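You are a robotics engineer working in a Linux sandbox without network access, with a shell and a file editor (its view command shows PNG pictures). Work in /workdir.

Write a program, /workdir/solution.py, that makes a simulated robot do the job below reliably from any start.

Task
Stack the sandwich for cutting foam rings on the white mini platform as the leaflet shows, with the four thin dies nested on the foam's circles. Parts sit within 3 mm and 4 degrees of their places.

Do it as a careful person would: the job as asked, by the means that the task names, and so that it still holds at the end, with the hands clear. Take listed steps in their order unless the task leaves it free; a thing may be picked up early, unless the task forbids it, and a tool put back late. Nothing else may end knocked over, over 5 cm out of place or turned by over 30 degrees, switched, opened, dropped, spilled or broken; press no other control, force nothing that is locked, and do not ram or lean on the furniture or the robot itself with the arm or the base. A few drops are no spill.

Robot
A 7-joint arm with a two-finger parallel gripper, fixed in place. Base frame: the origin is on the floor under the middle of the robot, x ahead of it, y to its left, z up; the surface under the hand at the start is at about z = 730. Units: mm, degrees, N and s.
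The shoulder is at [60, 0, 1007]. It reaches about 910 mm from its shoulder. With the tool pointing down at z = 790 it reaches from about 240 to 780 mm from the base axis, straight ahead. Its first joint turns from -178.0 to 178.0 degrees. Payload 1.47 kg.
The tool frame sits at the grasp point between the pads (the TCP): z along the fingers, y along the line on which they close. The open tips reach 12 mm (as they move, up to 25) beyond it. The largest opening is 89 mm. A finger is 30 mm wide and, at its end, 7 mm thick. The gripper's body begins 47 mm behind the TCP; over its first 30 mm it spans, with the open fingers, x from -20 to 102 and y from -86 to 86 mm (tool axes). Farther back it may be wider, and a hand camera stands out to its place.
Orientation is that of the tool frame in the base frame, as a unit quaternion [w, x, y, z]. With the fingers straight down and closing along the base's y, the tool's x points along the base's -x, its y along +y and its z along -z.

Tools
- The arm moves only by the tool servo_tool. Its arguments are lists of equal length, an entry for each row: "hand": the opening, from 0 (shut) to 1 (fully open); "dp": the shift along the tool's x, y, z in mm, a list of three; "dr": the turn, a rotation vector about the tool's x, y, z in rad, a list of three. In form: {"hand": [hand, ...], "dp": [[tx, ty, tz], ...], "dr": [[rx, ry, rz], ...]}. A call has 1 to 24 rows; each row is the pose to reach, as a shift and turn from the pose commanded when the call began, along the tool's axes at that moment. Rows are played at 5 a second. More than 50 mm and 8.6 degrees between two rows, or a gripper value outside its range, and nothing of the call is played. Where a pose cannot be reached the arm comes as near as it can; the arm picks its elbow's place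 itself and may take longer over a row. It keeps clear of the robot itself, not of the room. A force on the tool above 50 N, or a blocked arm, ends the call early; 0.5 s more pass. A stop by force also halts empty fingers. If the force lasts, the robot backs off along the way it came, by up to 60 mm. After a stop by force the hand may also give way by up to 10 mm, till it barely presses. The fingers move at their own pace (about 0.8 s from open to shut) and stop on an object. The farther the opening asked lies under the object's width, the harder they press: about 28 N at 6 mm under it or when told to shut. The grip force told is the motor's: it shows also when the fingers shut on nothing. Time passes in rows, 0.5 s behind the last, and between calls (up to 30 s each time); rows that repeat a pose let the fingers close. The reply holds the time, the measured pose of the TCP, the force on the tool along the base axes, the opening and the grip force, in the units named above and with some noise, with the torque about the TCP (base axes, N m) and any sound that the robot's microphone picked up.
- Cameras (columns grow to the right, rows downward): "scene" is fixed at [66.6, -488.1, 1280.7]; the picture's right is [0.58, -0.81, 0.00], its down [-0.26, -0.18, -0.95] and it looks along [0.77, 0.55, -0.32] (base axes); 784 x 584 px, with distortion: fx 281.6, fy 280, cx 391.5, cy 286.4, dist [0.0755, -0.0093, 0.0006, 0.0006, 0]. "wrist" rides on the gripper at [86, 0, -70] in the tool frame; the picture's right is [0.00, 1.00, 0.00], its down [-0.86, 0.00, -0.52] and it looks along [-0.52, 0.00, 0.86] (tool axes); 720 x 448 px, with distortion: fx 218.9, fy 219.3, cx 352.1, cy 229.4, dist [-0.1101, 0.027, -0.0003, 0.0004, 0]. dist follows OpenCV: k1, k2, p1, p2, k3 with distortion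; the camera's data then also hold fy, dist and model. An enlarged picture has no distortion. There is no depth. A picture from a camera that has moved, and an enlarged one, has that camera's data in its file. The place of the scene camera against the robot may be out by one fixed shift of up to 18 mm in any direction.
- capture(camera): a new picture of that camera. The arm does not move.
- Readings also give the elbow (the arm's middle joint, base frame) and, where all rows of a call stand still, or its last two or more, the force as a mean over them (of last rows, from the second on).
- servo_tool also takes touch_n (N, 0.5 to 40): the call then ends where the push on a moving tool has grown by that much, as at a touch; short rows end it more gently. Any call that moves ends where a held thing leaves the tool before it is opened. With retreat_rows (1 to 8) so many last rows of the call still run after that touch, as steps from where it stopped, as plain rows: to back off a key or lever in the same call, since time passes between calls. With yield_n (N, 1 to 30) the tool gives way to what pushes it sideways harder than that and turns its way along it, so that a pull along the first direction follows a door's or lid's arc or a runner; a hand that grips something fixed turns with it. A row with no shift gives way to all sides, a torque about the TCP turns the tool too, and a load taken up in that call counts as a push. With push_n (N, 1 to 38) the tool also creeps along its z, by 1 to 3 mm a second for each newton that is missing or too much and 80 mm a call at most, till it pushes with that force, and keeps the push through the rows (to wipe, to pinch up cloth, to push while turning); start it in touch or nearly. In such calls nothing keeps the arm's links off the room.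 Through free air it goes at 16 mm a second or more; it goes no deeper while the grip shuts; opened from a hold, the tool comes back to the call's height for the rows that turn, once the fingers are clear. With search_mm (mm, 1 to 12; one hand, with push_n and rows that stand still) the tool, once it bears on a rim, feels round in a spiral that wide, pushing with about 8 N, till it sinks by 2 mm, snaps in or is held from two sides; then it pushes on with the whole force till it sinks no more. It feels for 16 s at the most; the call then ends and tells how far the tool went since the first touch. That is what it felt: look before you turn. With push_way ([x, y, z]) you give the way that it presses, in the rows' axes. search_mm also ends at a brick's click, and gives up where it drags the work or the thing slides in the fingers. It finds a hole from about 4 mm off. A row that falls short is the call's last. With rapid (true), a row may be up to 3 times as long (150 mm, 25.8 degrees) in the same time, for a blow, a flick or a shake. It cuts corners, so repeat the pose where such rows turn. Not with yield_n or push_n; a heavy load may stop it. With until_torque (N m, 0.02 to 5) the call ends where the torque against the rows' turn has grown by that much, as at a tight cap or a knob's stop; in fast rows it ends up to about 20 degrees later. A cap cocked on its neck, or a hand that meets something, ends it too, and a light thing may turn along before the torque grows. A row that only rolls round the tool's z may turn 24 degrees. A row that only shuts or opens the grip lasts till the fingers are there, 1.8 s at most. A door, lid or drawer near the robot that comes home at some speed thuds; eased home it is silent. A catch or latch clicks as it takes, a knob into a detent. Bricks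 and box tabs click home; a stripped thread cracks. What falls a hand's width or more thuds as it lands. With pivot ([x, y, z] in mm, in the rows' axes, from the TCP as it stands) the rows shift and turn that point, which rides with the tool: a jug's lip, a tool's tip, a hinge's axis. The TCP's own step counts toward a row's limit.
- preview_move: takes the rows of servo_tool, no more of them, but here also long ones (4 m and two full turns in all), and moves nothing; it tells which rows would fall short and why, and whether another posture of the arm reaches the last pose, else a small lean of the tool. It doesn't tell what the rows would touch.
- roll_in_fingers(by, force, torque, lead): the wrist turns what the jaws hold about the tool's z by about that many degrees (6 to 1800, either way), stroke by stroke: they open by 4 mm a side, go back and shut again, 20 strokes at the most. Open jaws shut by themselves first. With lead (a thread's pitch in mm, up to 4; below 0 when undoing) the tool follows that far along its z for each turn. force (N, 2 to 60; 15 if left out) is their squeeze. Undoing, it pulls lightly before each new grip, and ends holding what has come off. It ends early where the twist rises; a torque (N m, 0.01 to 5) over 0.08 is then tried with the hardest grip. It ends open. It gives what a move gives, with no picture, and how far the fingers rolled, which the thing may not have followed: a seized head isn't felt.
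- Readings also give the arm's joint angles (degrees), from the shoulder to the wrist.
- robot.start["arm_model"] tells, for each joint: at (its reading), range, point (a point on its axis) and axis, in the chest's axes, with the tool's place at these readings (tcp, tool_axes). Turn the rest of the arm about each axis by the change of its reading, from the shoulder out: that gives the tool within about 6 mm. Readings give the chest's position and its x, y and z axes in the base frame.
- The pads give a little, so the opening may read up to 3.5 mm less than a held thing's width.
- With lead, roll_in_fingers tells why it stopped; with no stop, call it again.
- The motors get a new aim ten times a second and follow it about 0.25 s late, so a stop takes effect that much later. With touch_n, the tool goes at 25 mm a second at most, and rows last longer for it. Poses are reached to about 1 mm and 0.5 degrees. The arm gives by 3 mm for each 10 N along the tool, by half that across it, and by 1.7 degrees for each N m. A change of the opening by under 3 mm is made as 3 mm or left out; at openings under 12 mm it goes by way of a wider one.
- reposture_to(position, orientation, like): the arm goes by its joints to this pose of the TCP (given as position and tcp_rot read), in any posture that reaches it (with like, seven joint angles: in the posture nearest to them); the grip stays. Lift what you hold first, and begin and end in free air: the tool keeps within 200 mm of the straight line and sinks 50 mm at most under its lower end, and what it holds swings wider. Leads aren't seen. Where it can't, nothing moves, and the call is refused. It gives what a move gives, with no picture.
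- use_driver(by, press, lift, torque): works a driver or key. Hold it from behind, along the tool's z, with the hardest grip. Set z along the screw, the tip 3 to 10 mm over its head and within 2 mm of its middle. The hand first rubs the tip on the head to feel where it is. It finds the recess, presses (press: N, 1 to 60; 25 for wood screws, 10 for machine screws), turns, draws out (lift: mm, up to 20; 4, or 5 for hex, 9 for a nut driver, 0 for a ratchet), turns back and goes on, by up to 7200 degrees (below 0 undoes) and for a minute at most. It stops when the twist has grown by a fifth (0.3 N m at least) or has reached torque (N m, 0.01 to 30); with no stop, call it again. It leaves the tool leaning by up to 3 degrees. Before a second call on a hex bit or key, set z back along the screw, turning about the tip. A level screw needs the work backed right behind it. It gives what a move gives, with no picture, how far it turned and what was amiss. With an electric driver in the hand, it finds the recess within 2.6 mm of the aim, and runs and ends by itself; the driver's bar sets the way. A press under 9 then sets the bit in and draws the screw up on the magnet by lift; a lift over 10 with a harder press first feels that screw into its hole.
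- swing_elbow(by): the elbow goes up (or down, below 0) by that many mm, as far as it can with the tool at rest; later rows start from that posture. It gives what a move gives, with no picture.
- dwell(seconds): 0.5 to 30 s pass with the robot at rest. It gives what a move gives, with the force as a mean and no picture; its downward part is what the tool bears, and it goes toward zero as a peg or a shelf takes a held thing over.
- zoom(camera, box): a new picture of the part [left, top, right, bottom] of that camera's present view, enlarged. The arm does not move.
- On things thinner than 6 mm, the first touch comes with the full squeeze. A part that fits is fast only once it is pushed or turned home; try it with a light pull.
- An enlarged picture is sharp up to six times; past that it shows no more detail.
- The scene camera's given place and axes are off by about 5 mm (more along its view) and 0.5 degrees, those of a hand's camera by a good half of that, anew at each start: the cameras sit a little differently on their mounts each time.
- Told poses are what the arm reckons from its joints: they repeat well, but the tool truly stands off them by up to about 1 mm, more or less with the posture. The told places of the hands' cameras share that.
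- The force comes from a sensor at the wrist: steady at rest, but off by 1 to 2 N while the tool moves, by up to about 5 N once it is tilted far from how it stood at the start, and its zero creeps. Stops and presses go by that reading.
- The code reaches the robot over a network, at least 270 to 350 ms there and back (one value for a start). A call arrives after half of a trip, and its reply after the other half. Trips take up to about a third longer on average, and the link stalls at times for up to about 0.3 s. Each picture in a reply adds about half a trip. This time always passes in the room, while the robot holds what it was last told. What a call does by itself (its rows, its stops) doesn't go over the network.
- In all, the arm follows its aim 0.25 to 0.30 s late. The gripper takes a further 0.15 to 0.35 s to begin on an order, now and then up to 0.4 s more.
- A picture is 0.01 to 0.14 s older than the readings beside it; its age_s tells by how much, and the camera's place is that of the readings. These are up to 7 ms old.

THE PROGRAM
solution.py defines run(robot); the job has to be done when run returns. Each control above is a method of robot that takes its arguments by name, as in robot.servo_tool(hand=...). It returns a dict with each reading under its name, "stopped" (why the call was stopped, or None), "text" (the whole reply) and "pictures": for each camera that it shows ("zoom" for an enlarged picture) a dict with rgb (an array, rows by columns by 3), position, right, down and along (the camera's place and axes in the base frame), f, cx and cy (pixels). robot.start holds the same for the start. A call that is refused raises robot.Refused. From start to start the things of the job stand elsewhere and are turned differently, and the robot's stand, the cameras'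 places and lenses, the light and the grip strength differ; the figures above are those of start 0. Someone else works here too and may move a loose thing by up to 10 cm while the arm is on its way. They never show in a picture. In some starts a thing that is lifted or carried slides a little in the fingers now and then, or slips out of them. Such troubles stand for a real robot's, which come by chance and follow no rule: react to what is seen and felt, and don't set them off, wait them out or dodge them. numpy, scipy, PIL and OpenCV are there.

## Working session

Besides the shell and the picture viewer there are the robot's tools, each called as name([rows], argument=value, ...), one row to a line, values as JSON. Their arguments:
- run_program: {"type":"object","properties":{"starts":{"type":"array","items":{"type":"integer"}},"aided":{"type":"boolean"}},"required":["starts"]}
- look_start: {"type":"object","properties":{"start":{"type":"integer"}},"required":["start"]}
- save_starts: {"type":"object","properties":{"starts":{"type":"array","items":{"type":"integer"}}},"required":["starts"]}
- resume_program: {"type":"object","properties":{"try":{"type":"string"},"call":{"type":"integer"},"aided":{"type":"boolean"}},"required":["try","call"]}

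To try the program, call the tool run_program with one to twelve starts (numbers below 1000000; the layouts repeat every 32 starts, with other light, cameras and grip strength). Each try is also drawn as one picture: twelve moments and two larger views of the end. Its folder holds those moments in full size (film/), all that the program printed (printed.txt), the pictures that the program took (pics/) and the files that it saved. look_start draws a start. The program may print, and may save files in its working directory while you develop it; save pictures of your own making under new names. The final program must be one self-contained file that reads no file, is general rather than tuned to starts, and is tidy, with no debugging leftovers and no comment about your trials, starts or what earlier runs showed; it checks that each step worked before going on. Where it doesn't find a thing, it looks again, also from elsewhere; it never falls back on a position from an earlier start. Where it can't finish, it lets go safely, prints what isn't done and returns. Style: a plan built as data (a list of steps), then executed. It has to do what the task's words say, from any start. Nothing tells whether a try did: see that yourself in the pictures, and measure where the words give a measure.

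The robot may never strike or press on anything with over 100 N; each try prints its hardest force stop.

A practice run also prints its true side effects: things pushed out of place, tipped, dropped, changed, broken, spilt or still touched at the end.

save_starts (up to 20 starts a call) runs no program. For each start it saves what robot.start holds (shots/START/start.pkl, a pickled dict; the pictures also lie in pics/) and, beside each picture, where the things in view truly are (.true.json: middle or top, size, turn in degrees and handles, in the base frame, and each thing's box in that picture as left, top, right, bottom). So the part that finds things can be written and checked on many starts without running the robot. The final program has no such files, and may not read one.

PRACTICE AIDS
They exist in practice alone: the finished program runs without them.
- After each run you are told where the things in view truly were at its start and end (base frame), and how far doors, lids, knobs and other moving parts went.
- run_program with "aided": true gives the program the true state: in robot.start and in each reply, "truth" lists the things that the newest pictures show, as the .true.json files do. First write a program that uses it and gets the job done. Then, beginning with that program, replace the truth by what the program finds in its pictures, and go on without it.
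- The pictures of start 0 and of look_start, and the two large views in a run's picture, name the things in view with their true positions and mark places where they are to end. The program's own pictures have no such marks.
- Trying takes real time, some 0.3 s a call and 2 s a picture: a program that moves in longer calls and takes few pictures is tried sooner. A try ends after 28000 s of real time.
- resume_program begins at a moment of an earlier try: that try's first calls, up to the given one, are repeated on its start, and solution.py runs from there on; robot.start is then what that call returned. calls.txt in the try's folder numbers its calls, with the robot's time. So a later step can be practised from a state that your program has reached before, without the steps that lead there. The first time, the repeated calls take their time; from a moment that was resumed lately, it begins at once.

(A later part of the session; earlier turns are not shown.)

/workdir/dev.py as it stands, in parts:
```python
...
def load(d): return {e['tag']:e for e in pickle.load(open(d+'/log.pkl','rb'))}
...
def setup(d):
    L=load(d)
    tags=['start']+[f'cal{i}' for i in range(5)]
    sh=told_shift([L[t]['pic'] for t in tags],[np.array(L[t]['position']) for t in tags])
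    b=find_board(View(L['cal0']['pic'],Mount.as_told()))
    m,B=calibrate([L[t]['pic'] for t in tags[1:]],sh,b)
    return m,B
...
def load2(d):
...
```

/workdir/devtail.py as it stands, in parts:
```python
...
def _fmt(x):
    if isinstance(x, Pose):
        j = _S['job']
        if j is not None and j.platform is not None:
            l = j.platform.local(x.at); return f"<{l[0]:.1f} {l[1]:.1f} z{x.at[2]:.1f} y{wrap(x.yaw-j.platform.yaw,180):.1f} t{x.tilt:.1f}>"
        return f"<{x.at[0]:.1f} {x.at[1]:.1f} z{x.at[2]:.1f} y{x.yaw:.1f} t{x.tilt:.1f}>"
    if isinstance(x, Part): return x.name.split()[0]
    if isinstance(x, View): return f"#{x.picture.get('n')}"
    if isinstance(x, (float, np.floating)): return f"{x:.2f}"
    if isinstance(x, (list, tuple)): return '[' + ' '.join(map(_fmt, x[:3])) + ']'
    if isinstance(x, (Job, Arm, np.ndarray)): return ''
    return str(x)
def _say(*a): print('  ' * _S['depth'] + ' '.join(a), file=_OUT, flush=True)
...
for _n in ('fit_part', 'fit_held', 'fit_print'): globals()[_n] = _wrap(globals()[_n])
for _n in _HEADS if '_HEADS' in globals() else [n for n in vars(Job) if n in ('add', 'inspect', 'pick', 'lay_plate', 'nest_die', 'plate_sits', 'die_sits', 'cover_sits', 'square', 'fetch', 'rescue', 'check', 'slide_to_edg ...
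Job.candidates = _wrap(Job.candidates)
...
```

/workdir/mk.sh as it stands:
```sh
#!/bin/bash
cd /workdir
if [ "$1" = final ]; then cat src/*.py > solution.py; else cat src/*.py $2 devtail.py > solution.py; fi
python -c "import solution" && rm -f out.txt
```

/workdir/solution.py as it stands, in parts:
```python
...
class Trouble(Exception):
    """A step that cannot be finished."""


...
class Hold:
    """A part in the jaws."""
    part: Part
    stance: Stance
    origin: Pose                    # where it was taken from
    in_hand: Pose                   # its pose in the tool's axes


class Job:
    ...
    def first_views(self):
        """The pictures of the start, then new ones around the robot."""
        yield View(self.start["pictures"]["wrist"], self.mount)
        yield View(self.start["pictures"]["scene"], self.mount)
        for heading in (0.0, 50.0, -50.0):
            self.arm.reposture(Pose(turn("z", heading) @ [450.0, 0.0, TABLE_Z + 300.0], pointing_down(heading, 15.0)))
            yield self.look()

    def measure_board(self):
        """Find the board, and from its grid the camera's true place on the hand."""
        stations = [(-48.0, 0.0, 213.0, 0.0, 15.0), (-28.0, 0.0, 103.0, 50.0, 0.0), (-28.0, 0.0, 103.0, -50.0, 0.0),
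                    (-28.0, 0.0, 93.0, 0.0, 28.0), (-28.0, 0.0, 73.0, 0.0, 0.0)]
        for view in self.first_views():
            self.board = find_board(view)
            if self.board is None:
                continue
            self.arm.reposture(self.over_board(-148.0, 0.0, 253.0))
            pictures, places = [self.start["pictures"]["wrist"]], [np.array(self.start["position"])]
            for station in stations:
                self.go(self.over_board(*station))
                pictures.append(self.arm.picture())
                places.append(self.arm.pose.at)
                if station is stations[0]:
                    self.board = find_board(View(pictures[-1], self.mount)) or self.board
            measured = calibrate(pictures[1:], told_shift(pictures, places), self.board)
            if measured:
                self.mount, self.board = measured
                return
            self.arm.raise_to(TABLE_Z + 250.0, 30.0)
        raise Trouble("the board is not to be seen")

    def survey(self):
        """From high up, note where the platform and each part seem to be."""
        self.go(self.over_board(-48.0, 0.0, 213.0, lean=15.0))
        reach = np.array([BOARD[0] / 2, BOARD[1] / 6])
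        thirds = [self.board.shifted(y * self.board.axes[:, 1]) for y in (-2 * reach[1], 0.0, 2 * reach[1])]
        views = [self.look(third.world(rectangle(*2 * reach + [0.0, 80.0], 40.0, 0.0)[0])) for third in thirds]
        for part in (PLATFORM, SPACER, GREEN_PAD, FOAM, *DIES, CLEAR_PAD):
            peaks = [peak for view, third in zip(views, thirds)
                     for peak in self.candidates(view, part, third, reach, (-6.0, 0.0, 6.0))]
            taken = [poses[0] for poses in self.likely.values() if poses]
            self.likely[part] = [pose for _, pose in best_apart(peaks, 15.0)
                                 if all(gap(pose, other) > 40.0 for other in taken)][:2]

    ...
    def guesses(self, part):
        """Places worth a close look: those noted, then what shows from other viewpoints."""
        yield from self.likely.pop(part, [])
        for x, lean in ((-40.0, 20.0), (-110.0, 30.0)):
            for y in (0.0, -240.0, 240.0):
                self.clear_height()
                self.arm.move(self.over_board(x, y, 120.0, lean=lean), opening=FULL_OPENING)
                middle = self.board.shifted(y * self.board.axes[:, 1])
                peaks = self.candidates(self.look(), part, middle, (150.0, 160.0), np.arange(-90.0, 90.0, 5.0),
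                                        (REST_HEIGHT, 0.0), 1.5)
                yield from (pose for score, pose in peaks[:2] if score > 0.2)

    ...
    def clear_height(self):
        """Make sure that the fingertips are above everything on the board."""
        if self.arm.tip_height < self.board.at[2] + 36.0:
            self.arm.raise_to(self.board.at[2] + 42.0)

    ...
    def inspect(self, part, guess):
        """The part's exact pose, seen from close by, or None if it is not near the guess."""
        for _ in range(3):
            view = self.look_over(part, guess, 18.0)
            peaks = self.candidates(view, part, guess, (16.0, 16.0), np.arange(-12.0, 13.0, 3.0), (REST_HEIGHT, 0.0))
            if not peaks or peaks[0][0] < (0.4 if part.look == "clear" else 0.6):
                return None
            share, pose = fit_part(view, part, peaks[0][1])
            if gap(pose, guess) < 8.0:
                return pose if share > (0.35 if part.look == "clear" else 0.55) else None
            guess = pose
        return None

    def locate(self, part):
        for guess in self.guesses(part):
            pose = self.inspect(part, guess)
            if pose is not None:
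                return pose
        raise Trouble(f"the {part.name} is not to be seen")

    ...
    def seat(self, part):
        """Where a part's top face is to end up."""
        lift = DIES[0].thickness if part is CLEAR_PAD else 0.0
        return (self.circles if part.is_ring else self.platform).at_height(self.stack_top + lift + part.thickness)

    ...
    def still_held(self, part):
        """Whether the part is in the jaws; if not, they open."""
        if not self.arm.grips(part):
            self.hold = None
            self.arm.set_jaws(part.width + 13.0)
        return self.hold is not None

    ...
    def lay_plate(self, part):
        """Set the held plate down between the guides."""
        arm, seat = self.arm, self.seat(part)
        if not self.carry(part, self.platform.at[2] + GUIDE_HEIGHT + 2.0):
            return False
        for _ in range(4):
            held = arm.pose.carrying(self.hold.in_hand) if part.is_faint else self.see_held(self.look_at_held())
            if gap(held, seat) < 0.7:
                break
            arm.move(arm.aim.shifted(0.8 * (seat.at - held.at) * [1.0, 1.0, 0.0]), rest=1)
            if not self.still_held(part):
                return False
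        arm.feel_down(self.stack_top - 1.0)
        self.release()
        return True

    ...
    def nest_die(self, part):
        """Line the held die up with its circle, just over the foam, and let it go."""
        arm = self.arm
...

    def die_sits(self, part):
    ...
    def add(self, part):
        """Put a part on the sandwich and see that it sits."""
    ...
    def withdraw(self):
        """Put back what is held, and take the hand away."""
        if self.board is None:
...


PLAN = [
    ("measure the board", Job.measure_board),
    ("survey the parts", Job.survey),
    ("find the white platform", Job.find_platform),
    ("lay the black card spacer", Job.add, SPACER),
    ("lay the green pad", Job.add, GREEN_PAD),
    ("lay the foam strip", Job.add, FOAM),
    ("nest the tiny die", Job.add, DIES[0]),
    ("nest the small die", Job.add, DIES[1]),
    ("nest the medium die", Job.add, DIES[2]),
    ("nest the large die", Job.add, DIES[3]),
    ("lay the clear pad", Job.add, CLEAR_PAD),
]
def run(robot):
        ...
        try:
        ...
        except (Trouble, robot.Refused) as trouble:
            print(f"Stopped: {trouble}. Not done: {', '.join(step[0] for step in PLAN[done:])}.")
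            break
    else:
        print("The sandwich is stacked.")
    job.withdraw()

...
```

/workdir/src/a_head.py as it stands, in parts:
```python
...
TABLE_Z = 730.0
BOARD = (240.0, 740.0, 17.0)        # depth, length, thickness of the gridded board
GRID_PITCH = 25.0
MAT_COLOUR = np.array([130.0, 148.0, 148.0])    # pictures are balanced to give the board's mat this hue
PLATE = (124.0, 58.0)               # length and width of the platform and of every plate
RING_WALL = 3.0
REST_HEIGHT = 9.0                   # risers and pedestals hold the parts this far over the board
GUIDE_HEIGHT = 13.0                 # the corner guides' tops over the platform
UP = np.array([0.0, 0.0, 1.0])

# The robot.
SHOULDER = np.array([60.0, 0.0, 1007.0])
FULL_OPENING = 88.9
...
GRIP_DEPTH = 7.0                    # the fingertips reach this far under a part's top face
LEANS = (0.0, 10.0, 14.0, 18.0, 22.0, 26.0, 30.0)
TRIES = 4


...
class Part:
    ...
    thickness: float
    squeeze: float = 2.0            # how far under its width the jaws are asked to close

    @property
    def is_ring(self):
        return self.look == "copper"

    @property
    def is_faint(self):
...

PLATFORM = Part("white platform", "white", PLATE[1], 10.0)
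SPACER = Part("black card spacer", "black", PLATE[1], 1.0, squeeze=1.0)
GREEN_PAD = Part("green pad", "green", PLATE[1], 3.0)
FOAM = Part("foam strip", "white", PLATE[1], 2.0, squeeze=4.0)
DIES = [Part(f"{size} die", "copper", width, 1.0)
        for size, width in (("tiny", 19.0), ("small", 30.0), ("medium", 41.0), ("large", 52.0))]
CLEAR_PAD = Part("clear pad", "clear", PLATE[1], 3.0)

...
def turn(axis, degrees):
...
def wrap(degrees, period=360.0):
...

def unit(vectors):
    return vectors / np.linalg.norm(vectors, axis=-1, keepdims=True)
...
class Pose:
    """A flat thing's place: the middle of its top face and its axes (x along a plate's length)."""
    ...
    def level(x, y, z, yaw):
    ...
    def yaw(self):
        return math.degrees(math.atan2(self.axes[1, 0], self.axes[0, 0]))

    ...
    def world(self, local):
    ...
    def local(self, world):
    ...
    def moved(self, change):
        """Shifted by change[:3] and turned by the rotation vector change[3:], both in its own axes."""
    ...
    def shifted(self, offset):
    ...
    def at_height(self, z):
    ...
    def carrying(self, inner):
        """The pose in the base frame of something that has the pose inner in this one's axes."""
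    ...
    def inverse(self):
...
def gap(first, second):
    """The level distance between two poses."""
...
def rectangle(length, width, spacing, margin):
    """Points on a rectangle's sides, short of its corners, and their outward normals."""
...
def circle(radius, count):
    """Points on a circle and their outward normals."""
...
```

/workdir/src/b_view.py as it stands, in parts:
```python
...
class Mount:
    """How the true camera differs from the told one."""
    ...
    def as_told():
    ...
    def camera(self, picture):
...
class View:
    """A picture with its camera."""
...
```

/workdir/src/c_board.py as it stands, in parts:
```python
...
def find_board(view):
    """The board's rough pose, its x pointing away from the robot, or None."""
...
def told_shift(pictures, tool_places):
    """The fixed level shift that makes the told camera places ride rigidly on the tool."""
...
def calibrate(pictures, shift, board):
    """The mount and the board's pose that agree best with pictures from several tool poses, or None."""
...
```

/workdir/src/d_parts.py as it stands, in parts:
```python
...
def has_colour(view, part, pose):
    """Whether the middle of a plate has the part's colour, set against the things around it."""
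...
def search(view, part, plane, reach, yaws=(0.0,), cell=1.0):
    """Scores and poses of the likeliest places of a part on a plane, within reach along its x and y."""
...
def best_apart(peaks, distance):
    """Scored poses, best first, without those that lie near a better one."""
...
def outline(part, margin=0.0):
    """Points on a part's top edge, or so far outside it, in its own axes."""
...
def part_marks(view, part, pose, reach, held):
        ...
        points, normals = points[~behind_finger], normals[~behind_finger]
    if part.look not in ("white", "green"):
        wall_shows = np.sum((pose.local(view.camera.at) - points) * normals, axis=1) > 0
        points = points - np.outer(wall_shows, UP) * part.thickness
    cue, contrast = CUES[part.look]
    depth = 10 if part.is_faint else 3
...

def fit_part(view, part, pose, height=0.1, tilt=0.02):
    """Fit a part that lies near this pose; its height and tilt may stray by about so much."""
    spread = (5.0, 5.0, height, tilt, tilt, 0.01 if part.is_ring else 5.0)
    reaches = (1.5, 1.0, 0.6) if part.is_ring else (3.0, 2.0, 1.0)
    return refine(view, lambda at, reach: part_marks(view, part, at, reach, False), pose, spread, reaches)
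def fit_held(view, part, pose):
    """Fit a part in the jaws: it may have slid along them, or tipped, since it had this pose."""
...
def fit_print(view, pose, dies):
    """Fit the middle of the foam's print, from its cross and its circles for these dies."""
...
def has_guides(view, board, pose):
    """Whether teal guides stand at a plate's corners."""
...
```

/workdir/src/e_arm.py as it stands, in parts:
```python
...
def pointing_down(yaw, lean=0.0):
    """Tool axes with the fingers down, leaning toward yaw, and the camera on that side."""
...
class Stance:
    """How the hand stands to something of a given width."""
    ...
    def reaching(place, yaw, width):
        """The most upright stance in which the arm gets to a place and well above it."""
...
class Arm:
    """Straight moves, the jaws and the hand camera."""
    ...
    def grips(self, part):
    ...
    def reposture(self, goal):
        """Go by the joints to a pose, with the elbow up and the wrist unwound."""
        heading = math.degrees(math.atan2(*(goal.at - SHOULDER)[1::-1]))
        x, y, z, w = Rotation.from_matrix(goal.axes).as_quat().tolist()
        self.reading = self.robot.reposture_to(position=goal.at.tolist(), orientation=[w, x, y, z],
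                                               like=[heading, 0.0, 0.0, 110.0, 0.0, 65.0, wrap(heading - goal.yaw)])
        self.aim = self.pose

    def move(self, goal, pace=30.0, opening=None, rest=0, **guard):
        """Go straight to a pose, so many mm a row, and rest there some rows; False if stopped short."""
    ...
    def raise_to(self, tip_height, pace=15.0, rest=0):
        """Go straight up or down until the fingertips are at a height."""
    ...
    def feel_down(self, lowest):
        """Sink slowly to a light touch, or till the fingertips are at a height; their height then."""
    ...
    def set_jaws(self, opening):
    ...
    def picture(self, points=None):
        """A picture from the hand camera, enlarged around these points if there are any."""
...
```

```bash
cd /workdir; cp -r src src_v1; python - <<'E'
import re
def sub(f,a,b):
    s=open(f).read(); assert s.count(a)==1,(f,a,s.count(a)); open(f,'w').write(s.replace(a,b))
f='src/a_head.py'
sub(f,'''    squeeze: float = 2.0            # how far under its width the jaws are asked to close
''','''    squeeze: float = 2.0            # how far under its width the jaws are asked to close
    edges: tuple = (1.0, 0.0)       # the share of its wall above the outline, facing the camera and facing away
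''')
sub(f,'PLATE[1], 10.0)','PLATE[1], 10.0, edges=(0.0, 0.0))')
sub(f,'"clear", PLATE[1], 3.0)','"clear", PLATE[1], 3.0, edges=(0.0, 0.5))')
sub(f,'''UP = np.array([0.0, 0.0, 1.0])
''','''UP = np.array([0.0, 0.0, 1.0])
LEVEL = np.array([1.0, 1.0, 0.0])
''')
sub(f,'''    @property
    def tilt(self):
        return math.degrees(math.acos(min(1.0, abs(self.axes[2, 2]))))

''','')
f='src/d_parts.py'
sub(f,'''    if part.look not in ("white", "green"):
        wall_shows = np.sum((pose.local(view.camera.at) - points) * normals, axis=1) > 0
        points = points - np.outer(wall_shows, UP) * part.thickness
''','''    facing = np.sum((pose.local(view.camera.at) - points) * normals, axis=1) > 0
    points = points - np.outer(np.where(facing, *part.edges), UP) * part.thickness
''')
sub(f,'''def fit_part(view, part, pose, height=0.1, tilt=0.02):
    """Fit a part that lies near this pose; its height and tilt may stray by about so much."""
    spread = (5.0, 5.0, height, tilt, tilt, 0.01 if part.is_ring else 5.0)
''','''def fit_part(view, part, pose):
    """Fit a part that lies level near this pose."""
    spread = (5.0, 5.0, 0.1, 0.02, 0.02, 0.01 if part.is_ring else 5.0)
''')
f='src/e_arm.py'
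sub(f,'''        """Go by the joints to a pose, with the elbow up and the wrist unwound."""
        heading = math.degrees(math.atan2(*(goal.at - SHOULDER)[1::-1]))
        x, y, z, w = Rotation.from_matrix(goal.axes).as_quat().tolist()
        self.reading = self.robot.reposture_to(position=goal.at.tolist(), orientation=[w, x, y, z],
                                               like=[heading, 0.0, 0.0, 110.0, 0.0, 65.0, wrap(heading - goal.yaw)])
        self.aim = self.pose
''','''        """Go by the joints to a pose, with the elbow up and the wrist unwound; straight, if that is refused."""
        heading = bearing(goal.at - SHOULDER)
        x, y, z, w = Rotation.from_matrix(goal.axes).as_quat().tolist()
        try:
            self.reading = self.robot.reposture_to(position=goal.at.tolist(), orientation=[w, x, y, z],
                                                   like=[heading, 0.0, 0.0, 110.0, 0.0, 65.0, wrap(heading - goal.yaw)])
            self.aim = self.pose
        except self.robot.Refused:
            self.move(goal)
''')
sub('src/a_head.py','''def unit(vectors):''','''def bearing(vector):
    return math.degrees(math.atan2(vector[1], vector[0]))


def unit(vectors):''')
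sub('src/a_head.py','return math.degrees(math.atan2(self.axes[1, 0], self.axes[0, 0]))','return bearing(self.axes[:, 0])')
E
cat > src/f_job.py <<'E'
# ---------------------------------------------------------------- the job

class Trouble(Exception):
    """A step that cannot be finished."""


@dataclass
class Hold:
    """A part in the jaws."""
    part: Part
    stance: Stance
    in_hand: Pose                   # its pose in the tool's axes


class Job:
    def __init__(self, robot):
        self.arm = Arm(robot)
        self.start = robot.start
        self.mount = Mount.as_told()
        self.board = None
        self.platform = None
        self.platform_felt = None   # the fingertips' height when they touch the platform
        self.circles = None         # the middle of the foam's print
        self.likely = {}            # for each part, the places where it may lie
        self.origin = {}            # for each part, the place that it was taken from
        self.placed = {}            # for each part in the sandwich, its pose
        self.hold = None

    # ---- looking

    def look(self, points=None):
        return View(self.arm.picture(points), self.mount)

    def go(self, goal, **how):
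        if not self.arm.move(goal, **how):
            raise Trouble(f"the arm does not get to {np.round(goal.at).tolist()}")

    def over_board(self, x, y, height, yaw=0.0, lean=0.0):
        return Pose(self.board.world([x, y, height]), pointing_down(self.board.yaw + yaw, lean))

    def clear_height(self):
        """Make sure that the fingertips are above everything on the board."""
        if self.arm.tip_height < self.board.at[2] + 36.0:
            self.arm.raise_to(self.board.at[2] + 42.0)

    def stance_for(self, part, place):
        turned = 0.0 if part.is_ring else wrap(place.yaw - self.board.yaw, 180.0)
        return Stance.reaching(place, self.board.yaw + turned, part.width)

    def look_over(self, part, place, margin, aside=0.0):
        """An enlarged picture of a place, from right above it or so far to its left."""
        self.clear_height()
        tool = self.stance_for(part, place).tool(place, self.board.at[2] + 48.0)
        self.arm.move(tool.shifted(aside * self.board.axes[:, 1]), opening=part.width + 30.0)
        return self.look(place.world(outline(part, margin)))

    def first_views(self):
        """The pictures of the start, then new ones around the robot."""
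        yield View(self.start["pictures"]["wrist"], self.mount)
        yield View(self.start["pictures"]["scene"], self.mount)
        for heading in (0.0, 50.0, -50.0):
            self.arm.reposture(Pose(turn("z", heading) @ [450.0, 0.0, TABLE_Z + 300.0], pointing_down(heading, 15.0)))
            yield self.look()

    def measure_board(self):
        """Find the board, and from its grid the camera's true place on the hand."""
        stations = [OVERVIEW, (-28.0, 0.0, 103.0, 50.0, 0.0), (-28.0, 0.0, 103.0, -50.0, 0.0),
                    (-28.0, 0.0, 93.0, 0.0, 28.0), (-28.0, 0.0, 73.0, 0.0, 0.0)]
        for view in self.first_views():
            self.board = find_board(view)
            if self.board is None:
                continue
            self.arm.reposture(self.over_board(-148.0, 0.0, 253.0))
            pictures, places = [self.start["pictures"]["wrist"]], [np.array(self.start["position"])]
            for station in stations:
                self.arm.move(self.over_board(*station))
                pictures.append(self.arm.picture())
                places.append(self.arm.pose.at)
                if station is OVERVIEW:
                    self.board = find_board(View(pictures[-1], self.mount)) or self.board
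            measured = calibrate(pictures[1:], told_shift(pictures, places), self.board)
            if measured:
                self.mount, self.board = measured
                return
            self.arm.raise_to(TABLE_Z + 250.0, 30.0)
        raise Trouble("the board is not to be seen")

    def candidates(self, view, part, middle, reach, yaws, rest=REST_HEIGHT, cell=1.0):
        """Scored poses where a part may lie near a place, resting so far over the board."""
        plane = middle.at_height(self.board.at[2] + (0.0 if part is PLATFORM else rest) + part.thickness)
        peaks = [peak for peak in search(view, part, plane, np.array(reach), yaws, cell)
                 if np.all(np.abs(self.board.local(peak[1].at)[:2]) < np.array(BOARD[:2]) / 2)]
        if part.look == "white":
            peaks = [peak for peak in peaks if has_guides(view, self.board, peak[1]) == (part is PLATFORM)]
        return peaks

    def survey(self):
        """From high up, note where the platform and each part seem to be."""
        self.arm.move(self.over_board(*OVERVIEW))
        reach = np.array([BOARD[0] / 2, BOARD[1] / 6])
        thirds = [self.board.shifted(y * self.board.axes[:, 1]) for y in (-2 * reach[1], 0.0, 2 * reach[1])]
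        views = [self.look(third.world(rectangle(*2 * reach + [0.0, 80.0], 40.0, 0.0)[0])) for third in thirds]
        for part in (PLATFORM, SPACER, GREEN_PAD, FOAM, *DIES, CLEAR_PAD):
            peaks = [peak for view, third in zip(views, thirds)
                     for peak in self.candidates(view, part, third, reach, (-6.0, 0.0, 6.0))]
            taken = [poses[0] for poses in self.likely.values() if poses]
            self.likely[part] = [pose for _, pose in best_apart(peaks, 15.0)
                                 if all(gap(pose, other) > 40.0 for other in taken)][:2]

    def guesses(self, part):
        """Places worth a close look: those noted, then what shows from other viewpoints."""
        noted = self.likely.pop(part, [])
        yield from noted
        last_seen = self.board.local(noted[0].at)[1] if noted else 0.0
        for x, lean in ((-40.0, 20.0), (-110.0, 30.0)):
            for y in sorted((-240.0, 0.0, 240.0), key=lambda side: abs(side - last_seen)):
                self.clear_height()
                self.arm.move(self.over_board(x, y, 120.0, lean=lean), opening=FULL_OPENING)
                view, middle = self.look(), self.board.shifted(y * self.board.axes[:, 1])
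                peaks = [peak for rest in (REST_HEIGHT, 0.0) for peak in
                         self.candidates(view, part, middle, (150.0, 160.0), np.arange(-90.0, 90.0, 5.0), rest, 1.5)]
                yield from (pose for score, pose in best_apart(peaks, 15.0)[:2] if score > 0.2)

    def inspect(self, part, guess):
        """The part's exact pose, seen from close by, or None if it is not near the guess."""
        least_score, least_share = (0.4, 0.35) if part is CLEAR_PAD else (0.6, 0.55)
        for _ in range(3):
            view = self.look_over(part, guess, 18.0)
            peaks = [peak for rest in (REST_HEIGHT, 0.0) for peak in
                     self.candidates(view, part, guess, (16.0, 16.0), np.arange(-12.0, 13.0, 3.0), rest)[:1]]
            fits = [fit_part(view, part, pose) for score, pose in peaks if score > least_score]
            share, pose = max(fits, key=lambda fit: fit[0], default=(0.0, None))
            if share < least_share:
                return None
            if gap(pose, guess) < 8.0:
                return pose
            guess = pose
        return None

    def locate(self, part):
        for guess in self.guesses(part):
            pose = self.inspect(part, guess)
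            if pose is not None:
                return pose
        raise Trouble(f"the {part.name} is not to be seen")

    def find_platform(self):
        pose = self.locate(PLATFORM)
        self.platform = Pose.level(*pose.at[:2], self.board.at[2] + PLATFORM.thickness,
                                   self.board.yaw + wrap(pose.yaw - self.board.yaw, 180.0))
        self.platform_felt = self.feel_stack()
        if abs(self.platform_felt - self.platform.at[2]) > 3.0:
            raise Trouble("the platform is not felt where it is seen")

    def find_circles(self):
        foam = self.placed[FOAM]
        for aside in (0.0, 25.0, -25.0):
            share, self.circles = fit_print(self.look_over(DIES[-1], foam, 6.0, aside), foam, DIES)
            if share > 0.5:
                return
        raise Trouble("the foam's circles are not to be seen")

    # ---- holding

    def grip(self, part, place, stance):
        """Close the jaws on a part's edges and lift it; False if it is not in the jaws after that."""
        self.arm.set_jaws(part.width - part.squeeze)
        if self.arm.grips(part):
            tool = self.arm.pose
            centred = place.at - tool.local(place.at)[1] * tool.axes[:, 1]
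            self.hold = Hold(part, stance, tool.inverse().carrying(Pose.level(*centred, stance.yaw)))
            self.arm.raise_to(self.board.at[2] + 40.0, 10.0)
        return self.still_held(part)

    def pick(self, part, place):
        """Take a part from where it lies, after feeling the board beside it; False if that fails."""
        arm, stance, height = self.arm, self.stance_for(part, place), place.at[2] - self.board.at[2]
        self.origin[part], self.likely[part] = place, [place]
        if not arm.move(stance.tool(place, place.at[2] + 8.0), 15.0, opening=part.width + 13.0):
            return False
        floor = arm.feel_down(self.board.at[2] - 5.0)
        if floor > self.board.at[2] + 3.0:
            return False
        arm.move(stance.tool(place, floor + max(height - GRIP_DEPTH, 0.3)), rest=1)
        return self.grip(part, place, stance)

    def still_held(self, part):
        """Whether the part is in the jaws; if not, they open."""
        if not self.arm.grips(part):
            self.hold = None
            self.arm.set_jaws(part.width + 13.0)
        return self.hold is not None

    @property
    def held_pose(self):
        return self.arm.pose.carrying(self.hold.in_hand)

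    def see_held(self, view=None):
        """The held part's pose now, from a picture if it shows well enough."""
        view = view or self.look(self.held_pose.world(outline(self.hold.part, 10.0)))
        share, pose = fit_held(view, self.hold.part, self.held_pose)
        if share > 0.45:
            self.hold.in_hand = self.arm.pose.inverse().carrying(pose)
        return self.held_pose

    def carry(self, place, tip_height):
        """Bring the held part over a place and lower the fingertips to a height; False if it gets lost."""
        part = self.hold.part
        self.see_held()
        stance = Stance(self.stance_for(part, place).yaw, self.hold.stance.lean, part.width)
        tool = stance.tool(place, self.arm.tip_height)
        self.go(tool.shifted((place.at - tool.carrying(self.hold.in_hand).at) * LEVEL))
        if self.still_held(part):
            self.arm.raise_to(tip_height, 8.0)
        return self.still_held(part)

    def release(self):
        self.arm.set_jaws(self.hold.part.width + 10.0)
        self.hold = None
        self.clear_height()

    def put_back(self):
        """Set the held part down where it was taken from."""
        origin = self.origin[self.hold.part]
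        self.clear_height()
        if self.carry(origin, origin.at[2] + 8.0):
            self.arm.feel_down(self.board.at[2])
            self.release()

    # ---- the plates

    @property
    def stack_top(self):
        """The height of the topmost plate in the sandwich."""
        return self.platform.at[2] + sum(part.thickness for part in self.placed if not part.is_ring)

    def seat(self, part):
        """Where a part's top face is to end up."""
        lift = DIES[0].thickness if part is CLEAR_PAD else 0.0
        return (self.circles if part.is_ring else self.platform).at_height(self.stack_top + lift + part.thickness)

    def feel_stack(self):
        """The fingertips' height when they touch the middle of the sandwich."""
        stance = Stance.reaching(self.platform, self.platform.yaw, 20.0)
        self.clear_height()
        self.go(stance.tool(self.platform, self.platform.at[2] + GUIDE_HEIGHT + 8.0), opening=stance.width, rest=3)
        return self.arm.feel_down(self.stack_top - 4.0)

    def lay_plate(self, part):
        """Set the held plate down between the guides."""
        arm, seat = self.arm, self.seat(part)
        if not self.carry(seat, self.platform.at[2] + GUIDE_HEIGHT + 2.0):
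            return
        for _ in range(4):
            error = (seat.at - (self.held_pose if part.is_faint else self.see_held()).at) * LEVEL
            if np.linalg.norm(error) < 0.7:
                break
            arm.move(arm.aim.shifted(0.8 * error), rest=1)
            if not self.still_held(part):
                return
        arm.feel_down(self.stack_top - 1.0)
        self.release()

    def plate_sits(self, part):
        """Whether a plate lies down between the guides. The clear pad hardly shows there, so it is only felt."""
        seat = self.seat(part)
        if abs(self.feel_stack() - self.platform_felt - (seat.at[2] - self.platform.at[2])) > 1.5:
            return False
        if part is CLEAR_PAD:
            return True
        for aside in (0.0, 25.0):
            view = self.look_over(part, seat, 14.0, aside)
            share, pose = fit_part(view, part, seat)
            if share > 0.5 and has_colour(view, part, seat):
                return gap(pose, seat) < 2.8 and abs(wrap(pose.yaw - seat.yaw)) < 3.0
        return False

    def take_back(self, part):
        """If a plate has caught on the guides, take it off and put it back."""
        seat = self.seat(part)
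        stance = Stance.reaching(seat, seat.yaw, FULL_OPENING)
        self.clear_height()
        self.go(stance.tool(seat, self.board.at[2] + 40.0), opening=FULL_OPENING, rest=3)
        stance = Stance(stance.yaw, stance.lean, part.width)
        self.arm.move(stance.tool(seat, self.stack_top + 1.5), 2.0, touch_n=2.5)
        if self.grip(part, seat.at_height(self.stack_top + GRIP_DEPTH), stance):
            self.put_back()

    def add_plate(self, part):
        for _ in range(TRIES):
            if self.pick(part, self.locate(part)):
                self.lay_plate(part)
                if self.plate_sits(part):
                    self.placed[part] = self.seat(part)
                    return
                self.take_back(part)
        raise Trouble(f"the {part.name} does not sit between the guides")

    # ---- the dies

    def nest_die(self, part):
        """Line the held die up with its circle, just over the foam, and let it go."""
        arm = self.arm
        if not self.carry(self.seat(part), self.stack_top + 6.0):
            return
        arm.raise_to(arm.feel_down(self.stack_top - 3.0) + 1.5, rest=1)
        inner = [pose for die, pose in self.placed.items() if die.is_ring]
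        leeway = 0.3 * (inner[-1].at - self.circles.at) if inner else np.zeros(3)
        for attempt in range(8):
            if not self.still_held(part):
                return
            view = self.look(np.vstack([self.circles.world(outline(DIES[-1], 4.0)),
                                        self.held_pose.world(outline(part, 6.0))]))
            error = (self.see_circles(view, DIES[DIES.index(part):]).at + leeway - self.see_held(view).at) * LEVEL
            if np.linalg.norm(error) < 0.4 + 0.08 * attempt:
                break
            arm.move(arm.aim.shifted(0.8 * error), rest=1)
        self.release()

    def see_circles(self, view, uncovered):
        """The middle of the foam's print as it shows in this picture, or else as it was found."""
        share, circles = fit_print(view, self.circles, uncovered)
        return circles if share > 0.3 else self.circles

    def see_die(self, view, part):
        """A die's pose on the foam, measured from the print in the same picture, or None."""
        peaks = search(view, part, self.circles.at_height(self.circles.at[2] + part.thickness), np.array([16.0, 16.0]))
        fits = [fit_part(view, part, pose) for _, pose in peaks[:2]]
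        share, pose = max(fits, key=lambda fit: fit[0], default=(0.0, None))
        uncovered = [die for die in DIES if die not in self.placed and die is not part]
        return pose.shifted(self.circles.at - self.see_circles(view, uncovered).at) if share > 0.55 else None

    def slide_die(self, part, pose):
        """Press lightly on a die's wall at two sides and draw it onto its circle."""
        way = (self.circles.at - pose.at) * LEVEL
        stance = Stance(self.board.yaw + wrap(bearing(way) - self.board.yaw, 180.0), 0.0, part.width - 2 * RING_WALL)
        self.go(stance.tool(pose, self.platform.at[2] + GUIDE_HEIGHT + 3.0), opening=stance.width, rest=3)
        self.arm.feel_down(self.stack_top - 2.0)
        self.arm.move(self.arm.aim.shifted(way), 1.0, rest=1)

    def settle_die(self, part):
        """The die's pose once it lies on its circle, or None if it is not on the foam."""
        for attempt in range(TRIES + 1):
            views = (self.look_over(DIES[-1], self.circles, 12.0, aside) for aside in (0.0, 25.0))
            pose = next(filter(None, (self.see_die(view, part) for view in views)), None)
            if pose is None or gap(pose, self.circles) < (1.8 if attempt < TRIES else 2.8):
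                return pose
            self.slide_die(part, pose)
        raise Trouble(f"the {part.name} lies off its circle")

    def add_die(self, part):
        for _ in range(TRIES):
            if self.pick(part, self.locate(part)):
                self.nest_die(part)
                pose = self.settle_die(part)
                if pose is not None:
                    self.placed[part] = pose
                    return
        raise Trouble(f"the {part.name} does not get onto the foam")

    # ---- the end

    def check_dies(self):
        """Through the clear pad, see that every die is still on its circle."""
        astray = list(DIES)
        for aside in (0.0, 25.0, -25.0):
            view = self.look_over(DIES[-1], self.circles, 12.0, aside)
            poses = {die: self.see_die(view, die) for die in astray}
            astray = [die for die, pose in poses.items() if pose is None or gap(pose, self.circles) > 3.0]
            if not astray:
                return
        raise Trouble("not seen on its circle: " + ", ".join(die.name for die in astray))

    def withdraw(self):
        """Put back what is held, and take the hand away."""
        if self.board is None:
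            return
        try:
            if self.hold is not None:
                self.put_back()
        except Trouble:
            self.arm.feel_down(self.board.at[2])
            self.release()
        self.clear_height()
        self.arm.move(self.over_board(-100.0, 0.0, 200.0), opening=FULL_OPENING)


PLAN = [
    ("measure the board", Job.measure_board),
    ("survey the parts", Job.survey),
    ("find the white platform", Job.find_platform),
    ("lay the black card spacer", Job.add_plate, SPACER),
    ("lay the green pad", Job.add_plate, GREEN_PAD),
    ("lay the foam strip", Job.add_plate, FOAM),
    ("find the foam's circles", Job.find_circles),
    ("nest the tiny die", Job.add_die, DIES[0]),
    ("nest the small die", Job.add_die, DIES[1]),
    ("nest the medium die", Job.add_die, DIES[2]),
    ("nest the large die", Job.add_die, DIES[3]),
    ("lay the clear pad", Job.add_plate, CLEAR_PAD),
    ("check the dies", Job.check_dies),
]


def run(robot):
    job = Job(robot)
    for done, (_, action, *arguments) in enumerate(PLAN):
        try:
            action(job, *arguments)
        except (Trouble, robot.Refused) as trouble:
            print(f"Stopped: {trouble}. Not done: {', '.join(step[0] for step in PLAN[done:])}.")
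            break
    else:
        print("The sandwich is stacked.")
    job.withdraw()
E
python - <<'E'
def sub(f,a,b):
    s=open(f).read(); assert s.count(a)==1,(f,a,s.count(a)); open(f,'w').write(s.replace(a,b))
sub('src/a_head.py','TRIES = 4\n','OVERVIEW = (-48.0, 0.0, 213.0, 0.0, 15.0)       # the hand over the board: x, y, height, yaw and lean\nTRIES = 4\n')
f='devtail.py'
sub(f,"('add', 'inspect', 'pick', 'lay_plate', 'nest_die', 'plate_sits', 'die_sits', 'cover_sits', 'square', 'fetch', 'rescue', 'check', 'slide_to_edge', 'seat_die', 'settle')","('add_plate', 'add_die', 'inspect', 'pick', 'lay_plate', 'nest_die', 'plate_sits', 'settle_die', 'slide_die', 'take_back', 'put_back', 'check_dies', 'find_circles', 'see_die', 'find_platform')")
s=open(f).read().replace('{x.tilt:.1f}','{math.degrees(math.acos(min(1.0, abs(x.axes[2, 2])))):.1f}'); open(f,'w').write(s)
E
./mk.sh
cat > t12.py <<'E'
from dev import *
import re
for d in sorted(glob.glob('runs/015*')):
    L,V,B,P=load2(d); C=Pose(*pickle.load(open(d+'/log2.pkl','rb'))['circles'])
    j=Job.__new__(Job); j.circles=C; j.placed={}
    t=open(d+'/out.txt').read(); out=''
    for k,n in enumerate(re.findall(r'> die_sits.*\n\s+fit_print #(\d+)',t)):
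        v=V(int(n)); p=j.see_die(v,DIES[k]); out+=f' {gap(p,C):.1f}' if p else ' None'
        j.placed[DIES[k]]=p
        if k<3: out+='(%s)'%(j.see_die(v,DIES[k+1]) is not None)
    v=V(max(L)); out+=' |'
    for die in DIES:
        p=j.see_die(v,die); out+=f' {gap(p,C):.1f}/{fit_part(v,die,p)[0]:.2f}' if p else ' None'
    print(d[-7:],out)
E
python t12.py
```

```text
start52  0.4(False) 0.7(False) 0.4(False) 0.5 | 0.5/0.68 0.6/0.59 0.2/0.57 0.4/0.64
start53  0.3(False) 0.6(False) 0.4(False) 0.1 | 0.2/0.72 0.5/0.62 0.4/0.62 0.4/0.67
start54  0.7(False) 0.3(False) 0.9(False) 0.4 | 0.6/0.80 0.3/0.65 0.8/0.67 0.5/0.73
start55  1.0(False) 0.9(False) 1.0(False) 0.9 | 1.0/0.62 None 1.0/0.57 0.9/0.61
start56  0.8(False) 0.2(False) 0.4(False) 0.4 | 1.0/0.73 0.4/0.67 0.3/0.64 0.3/0.70
start57  0.2(False) 0.5(False) 0.4(False) 0.1 | 0.3/0.74 0.5/0.60 0.5/0.65 0.3/0.72
start58  0.7(False) 0.5(False) 0.7(False) 0.0 | 0.8/0.67 0.5/0.65 0.8/0.65 0.2/0.70
start59  0.4(False) 0.4(False) 0.4(False) 0.3 | 0.5/0.69 0.4/0.67 0.3/0.62 0.5/0.71
start60  1.3(False) 0.5(False) 0.2(False) 0.6 | 1.4/0.72 0.4/0.56 0.2/0.58 0.7/0.68
start61  0.4(False) 0.1(False) 0.6(False) 0.6 | 0.3/0.57 None 0.6/0.58 0.6/0.63
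start62  0.7(False) 0.4(False) 0.7(False) 0.3 | 0.6/0.70 0.5/0.60 0.7/0.60 0.5/0.68
start63  0.2(False) 0.8(False) 1.3(False) 1.1 | 0.2/0.62 0.7/0.62 1.2/0.61 1.6/0.67
```

```bash
cd /workdir; python - <<'E'
def sub(f,a,b):
    s=open(f).read(); assert s.count(a)==1,(f,a,s.count(a)); open(f,'w').write(s.replace(a,b))
f='src/f_job.py'
sub(f,'''        self.go(tool.shifted((place.at - tool.carrying(self.hold.in_hand).at) * LEVEL))
        if self.still_held(part):
            self.arm.raise_to(tip_height, 8.0)
        return self.still_held(part)
''','''        arrived = self.arm.move(tool.shifted((place.at - tool.carrying(self.hold.in_hand).at) * LEVEL))
        if not self.still_held(part):
            return False
        if not arrived:
            raise Trouble(f"the arm does not get the {part.name} to its place")
        self.arm.raise_to(tip_height, 8.0)
        return self.still_held(part)
''')
sub(f,'''        stance = Stance.reaching(seat, seat.yaw, FULL_OPENING)
        self.clear_height()
        self.go(stance.tool(seat, self.board.at[2] + 40.0), opening=FULL_OPENING, rest=3)
        stance = Stance(stance.yaw, stance.lean, part.width)
''','''        stance = self.stance_for(part, seat)
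        self.clear_height()
        self.go(stance.tool(seat, self.board.at[2] + 40.0), opening=part.width + 18.0, rest=3)
''')
sub(f,'if share > 0.55 else None','if share > 0.42 else None')
E
sed -i "s/out+='(%s)'%(j.see_die(v,DIES\[k+1\]) is not None)/out+='(%.2f)'%max([fit_part(v,DIES[k+1],q)[0] for _,q in search(v,DIES[k+1],C.at_height(C.at[2]+1),np.array([16.,16.]))[:2]]+[0])/" t12.py; python t12.py | cut -c1-60
cat > faults.py <<'E'
# fault injection for testing the recovery
import random as _rnd
_seen = set(); _R = {}
_lay = Job.lay_plate; _nest = Job.nest_die; _surv = Job.survey; _rel = Job.release
def survey(self):
    _surv(self); _R['r'] = _rnd.Random(int(self.start['position'][0] * 10))
    for p in _R['r'].sample(list(self.likely), 3): self.likely[p] = []
Job.survey = survey
def lay_plate(self, part):
    if part in _seen: return _lay(self, part)
    _seen.add(part); r = _R['r']
    off = r.choice([(4, 0), (-5, 0), (8, 0), (-9, 0), (0, 4), (0, -6), (5, 5)])
    _say('FAULT', part.name, str(off))
    keep = self.platform
    self.platform = keep.moved(np.array([*off, 0, 0, 0, 0.]))
    try: _lay(self, part)
    finally: self.platform = keep
Job.lay_plate = lay_plate
def release(self):
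    part = self.hold.part
    if part.is_ring and part not in _seen:
        _seen.add(part); r = _R['r']; a = r.uniform(0, 6.28); d = r.choice([2.5, 4, 6])
        _say('FAULT', part.name, f'{d} at {math.degrees(a):.0f}')
        self.arm.move(self.arm.aim.shifted(np.array([d * math.cos(a), d * math.sin(a), 1.0])), rest=1)
    _rel(self)
Job.release = release
E
./mk.sh dev faults.py
```

```text
start52  0.4(0.00) 0.7(0.00) 0.4(0.00) 0.5 | 0.5/0.68 0.6/0.
start53  0.3(0.00) 0.6(0.00) 0.4(0.00) 0.1 | 0.2/0.72 0.5/0.
start54  0.7(0.00) 0.3(0.00) 0.9(0.00) 0.4 | 0.6/0.80 0.3/0.
start55  1.0(0.00) 0.9(0.00) 1.0(0.00) 0.9 | 1.0/0.62 0.9/0.
start56  0.8(0.00) 0.2(0.00) 0.4(0.00) 0.4 | 1.0/0.73 0.4/0.
start57  0.2(0.00) 0.5(0.00) 0.4(0.00) 0.1 | 0.3/0.74 0.5/0.
start58  0.7(0.00) 0.5(0.00) 0.7(0.00) 0.0 | 0.8/0.67 0.5/0.
start59  0.4(0.00) 0.4(0.00) 0.4(0.00) 0.3 | 0.5/0.69 0.4/0.
start60  1.3(0.00) 0.5(0.00) 0.2(0.00) 0.6 | 1.4/0.72 0.4/0.
start61  0.4(0.00) 0.1(0.00) 0.6(0.00) 0.6 | 0.3/0.57 0.1/0.
start62  0.7(0.00) 0.4(0.00) 0.7(0.00) 0.3 | 0.6/0.70 0.5/0.
start63  0.2(0.00) 0.8(0.00) 1.3(0.00) 1.1 | 0.2/0.62 0.7/0.
```

run_program(starts=[1,2,3], aided=true)

```text
start 1: the program ran to its end; ended at 455 s after 232 calls; force stops 0; side effects: none; picture: runs/016_start1/film.png
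truly, at the start (base frame, mm): black card spacer middle [542.0, -220.0, 756.0], turned -90.0 degrees; green mini pad middle [542.0, 130.0, 757.0], turned -90.0 degrees; marked foam strip middle [542.0, -320.0, 757.0], turned -90.0 degrees; tiny copper circle die middle [580.0, -410.0, 757.0], turned -90.0 degrees; small copper circle die middle [505.0, 220.0, 757.0], turned -90.0 degrees; medium copper circle die middle [505.0, -410.0, 757.0], turned -90.0 degrees; large copper circle die middle [580.0, 220.0, 757.0], turned -90.0 degrees; clear mini pad middle [542.0, 30.0, 757.0], turned -90.0 degrees; white mini platform middle [542.0, -95.0, 752.0], turned -90.0 degrees; thin die board middle [570.0, -95.0, 750.0], turned -90.0 degrees
truly, at the end (base frame, mm): green mini pad middle [543.0, -95.0, 759.0], turned -90.0 degrees; marked foam strip middle [542.0, -95.0, 762.0], turned -90.0 degrees; tiny copper circle die middle [540.0, -99.0, 764.0], turned -90.0 degrees; small copper circle die middle [505.0, 220.0, 757.0], turned -90.0 degrees; medium copper circle die middle [505.0, -410.0, 757.0], turned -90.0 degrees; large copper circle die middle [580.0, 220.0, 757.0], turned -90.0 degrees; clear mini pad middle [542.0, 30.0, 757.0], turned -90.0 degrees; white mini platform middle [542.0, -95.0, 752.0], turned -90.0 degrees; thin die board middle [570.0, -95.0, 750.0], turned -90.0 degrees; die sandwich leaflet middle [841.0, -199.0, 863.0], turned -93.0 degrees
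Stopped: the tiny die lies off its circle. Not done: nest the tiny die, nest the small die, nest the medium die, nest the large die, lay the clear pad, check the dies.

start 2: the program ran to its end; ended at 242 s after 121 calls; force stops 0; side effects: none; picture: runs/016_start2/film.png
truly, at the start (base frame, mm): black card spacer middle [574.0, 334.0, 756.0], turned -45.0 degrees; green mini pad middle [327.0, 581.0, 757.0], turned -45.0 degrees; marked foam strip middle [645.0, 263.0, 757.0], turned -45.0 degrees; tiny copper circle die middle [735.0, 226.0, 757.0], turned -45.0 degrees; small copper circle die middle [237.0, 619.0, 757.0], turned -45.0 degrees; medium copper circle die middle [682.0, 173.0, 757.0], turned -45.0 degrees; large copper circle die middle [290.0, 672.0, 757.0], turned -45.0 degrees; clear mini pad middle [397.0, 511.0, 757.0], turned -45.0 degrees
truly, at the end (base frame, mm): green mini pad middle [487.0, 422.0, 759.0], turned -45.0 degrees; marked foam strip middle [645.0, 263.0, 757.0], turned -45.0 degrees; tiny copper circle die middle [735.0, 226.0, 757.0], turned -45.0 degrees; small copper circle die middle [237.0, 619.0, 757.0], turned -45.0 degrees; medium copper circle die middle [682.0, 173.0, 757.0], turned -45.0 degrees; large copper circle die middle [290.0, 672.0, 757.0], turned -45.0 degrees; clear mini pad middle [397.0, 511.0, 757.0], turned -45.0 degrees; white mini platform middle [486.0, 422.0, 752.0], turned -45.0 degrees; thin die board middle [506.0, 442.0, 750.0], turned -45.0 degrees; die sandwich leaflet middle [656.0, 628.0, 863.0], turned -46.0 degrees
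Stopped: the green pad is not to be seen. Not done: lay the green pad, lay the foam strip, find the foam's circles, nest the tiny die, nest the small die, nest the medium die, nest the large die, lay the clear pad, check the dies.

start 3: the program ran to its end; ended at 273 s after 131 calls; force stops 0; side effects: none; picture: runs/016_start3/film.png
truly, at the start (base frame, mm): black card spacer middle [592.0, -270.0, 756.0], turned -90.0 degrees; green mini pad middle [592.0, 80.0, 757.0], turned -90.0 degrees; marked foam strip middle [592.0, -370.0, 757.0], turned -90.0 degrees; small copper circle die middle [555.0, 170.0, 757.0], turned -90.0 degrees; medium copper circle die middle [555.0, -460.0, 757.0], turned -90.0 degrees; large copper circle die middle [630.0, 170.0, 757.0], turned -90.0 degrees; clear mini pad middle [592.0, -20.0, 757.0], turned -90.0 degrees; white mini platform middle [592.0, -145.0, 752.0], turned -90.0 degrees; thin die board middle [620.0, -145.0, 750.0], turned -90.0 degrees
truly, at the end (base frame, mm): black card spacer middle [593.0, -146.0, 757.0], turned -90.0 degrees; green mini pad middle [592.0, -146.0, 759.0], turned -90.0 degrees; marked foam strip middle [592.0, -370.0, 757.0], turned -90.0 degrees; tiny copper circle die middle [630.0, -460.0, 757.0], turned -90.0 degrees; small copper circle die middle [555.0, 170.0, 757.0], turned -90.0 degrees; medium copper circle die middle [555.0, -460.0, 757.0], turned -90.0 degrees; large copper circle die middle [630.0, 170.0, 757.0], turned -90.0 degrees; clear mini pad middle [592.0, -20.0, 757.0], turned -90.0 degrees; white mini platform middle [593.0, -145.0, 752.0], turned -90.0 degrees; thin die board middle [620.0, -145.0, 750.0], turned -90.0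 degrees; die sandwich leaflet middle [891.0, -146.0, 863.0], turned -93.0 degrees
Stopped: the green pad is not to be seen. Not done: lay the green pad, lay the foam strip, find the foam's circles, nest the tiny die, nest the small die, nest the medium die, nest the large die, lay the clear pad, check the dies.
```

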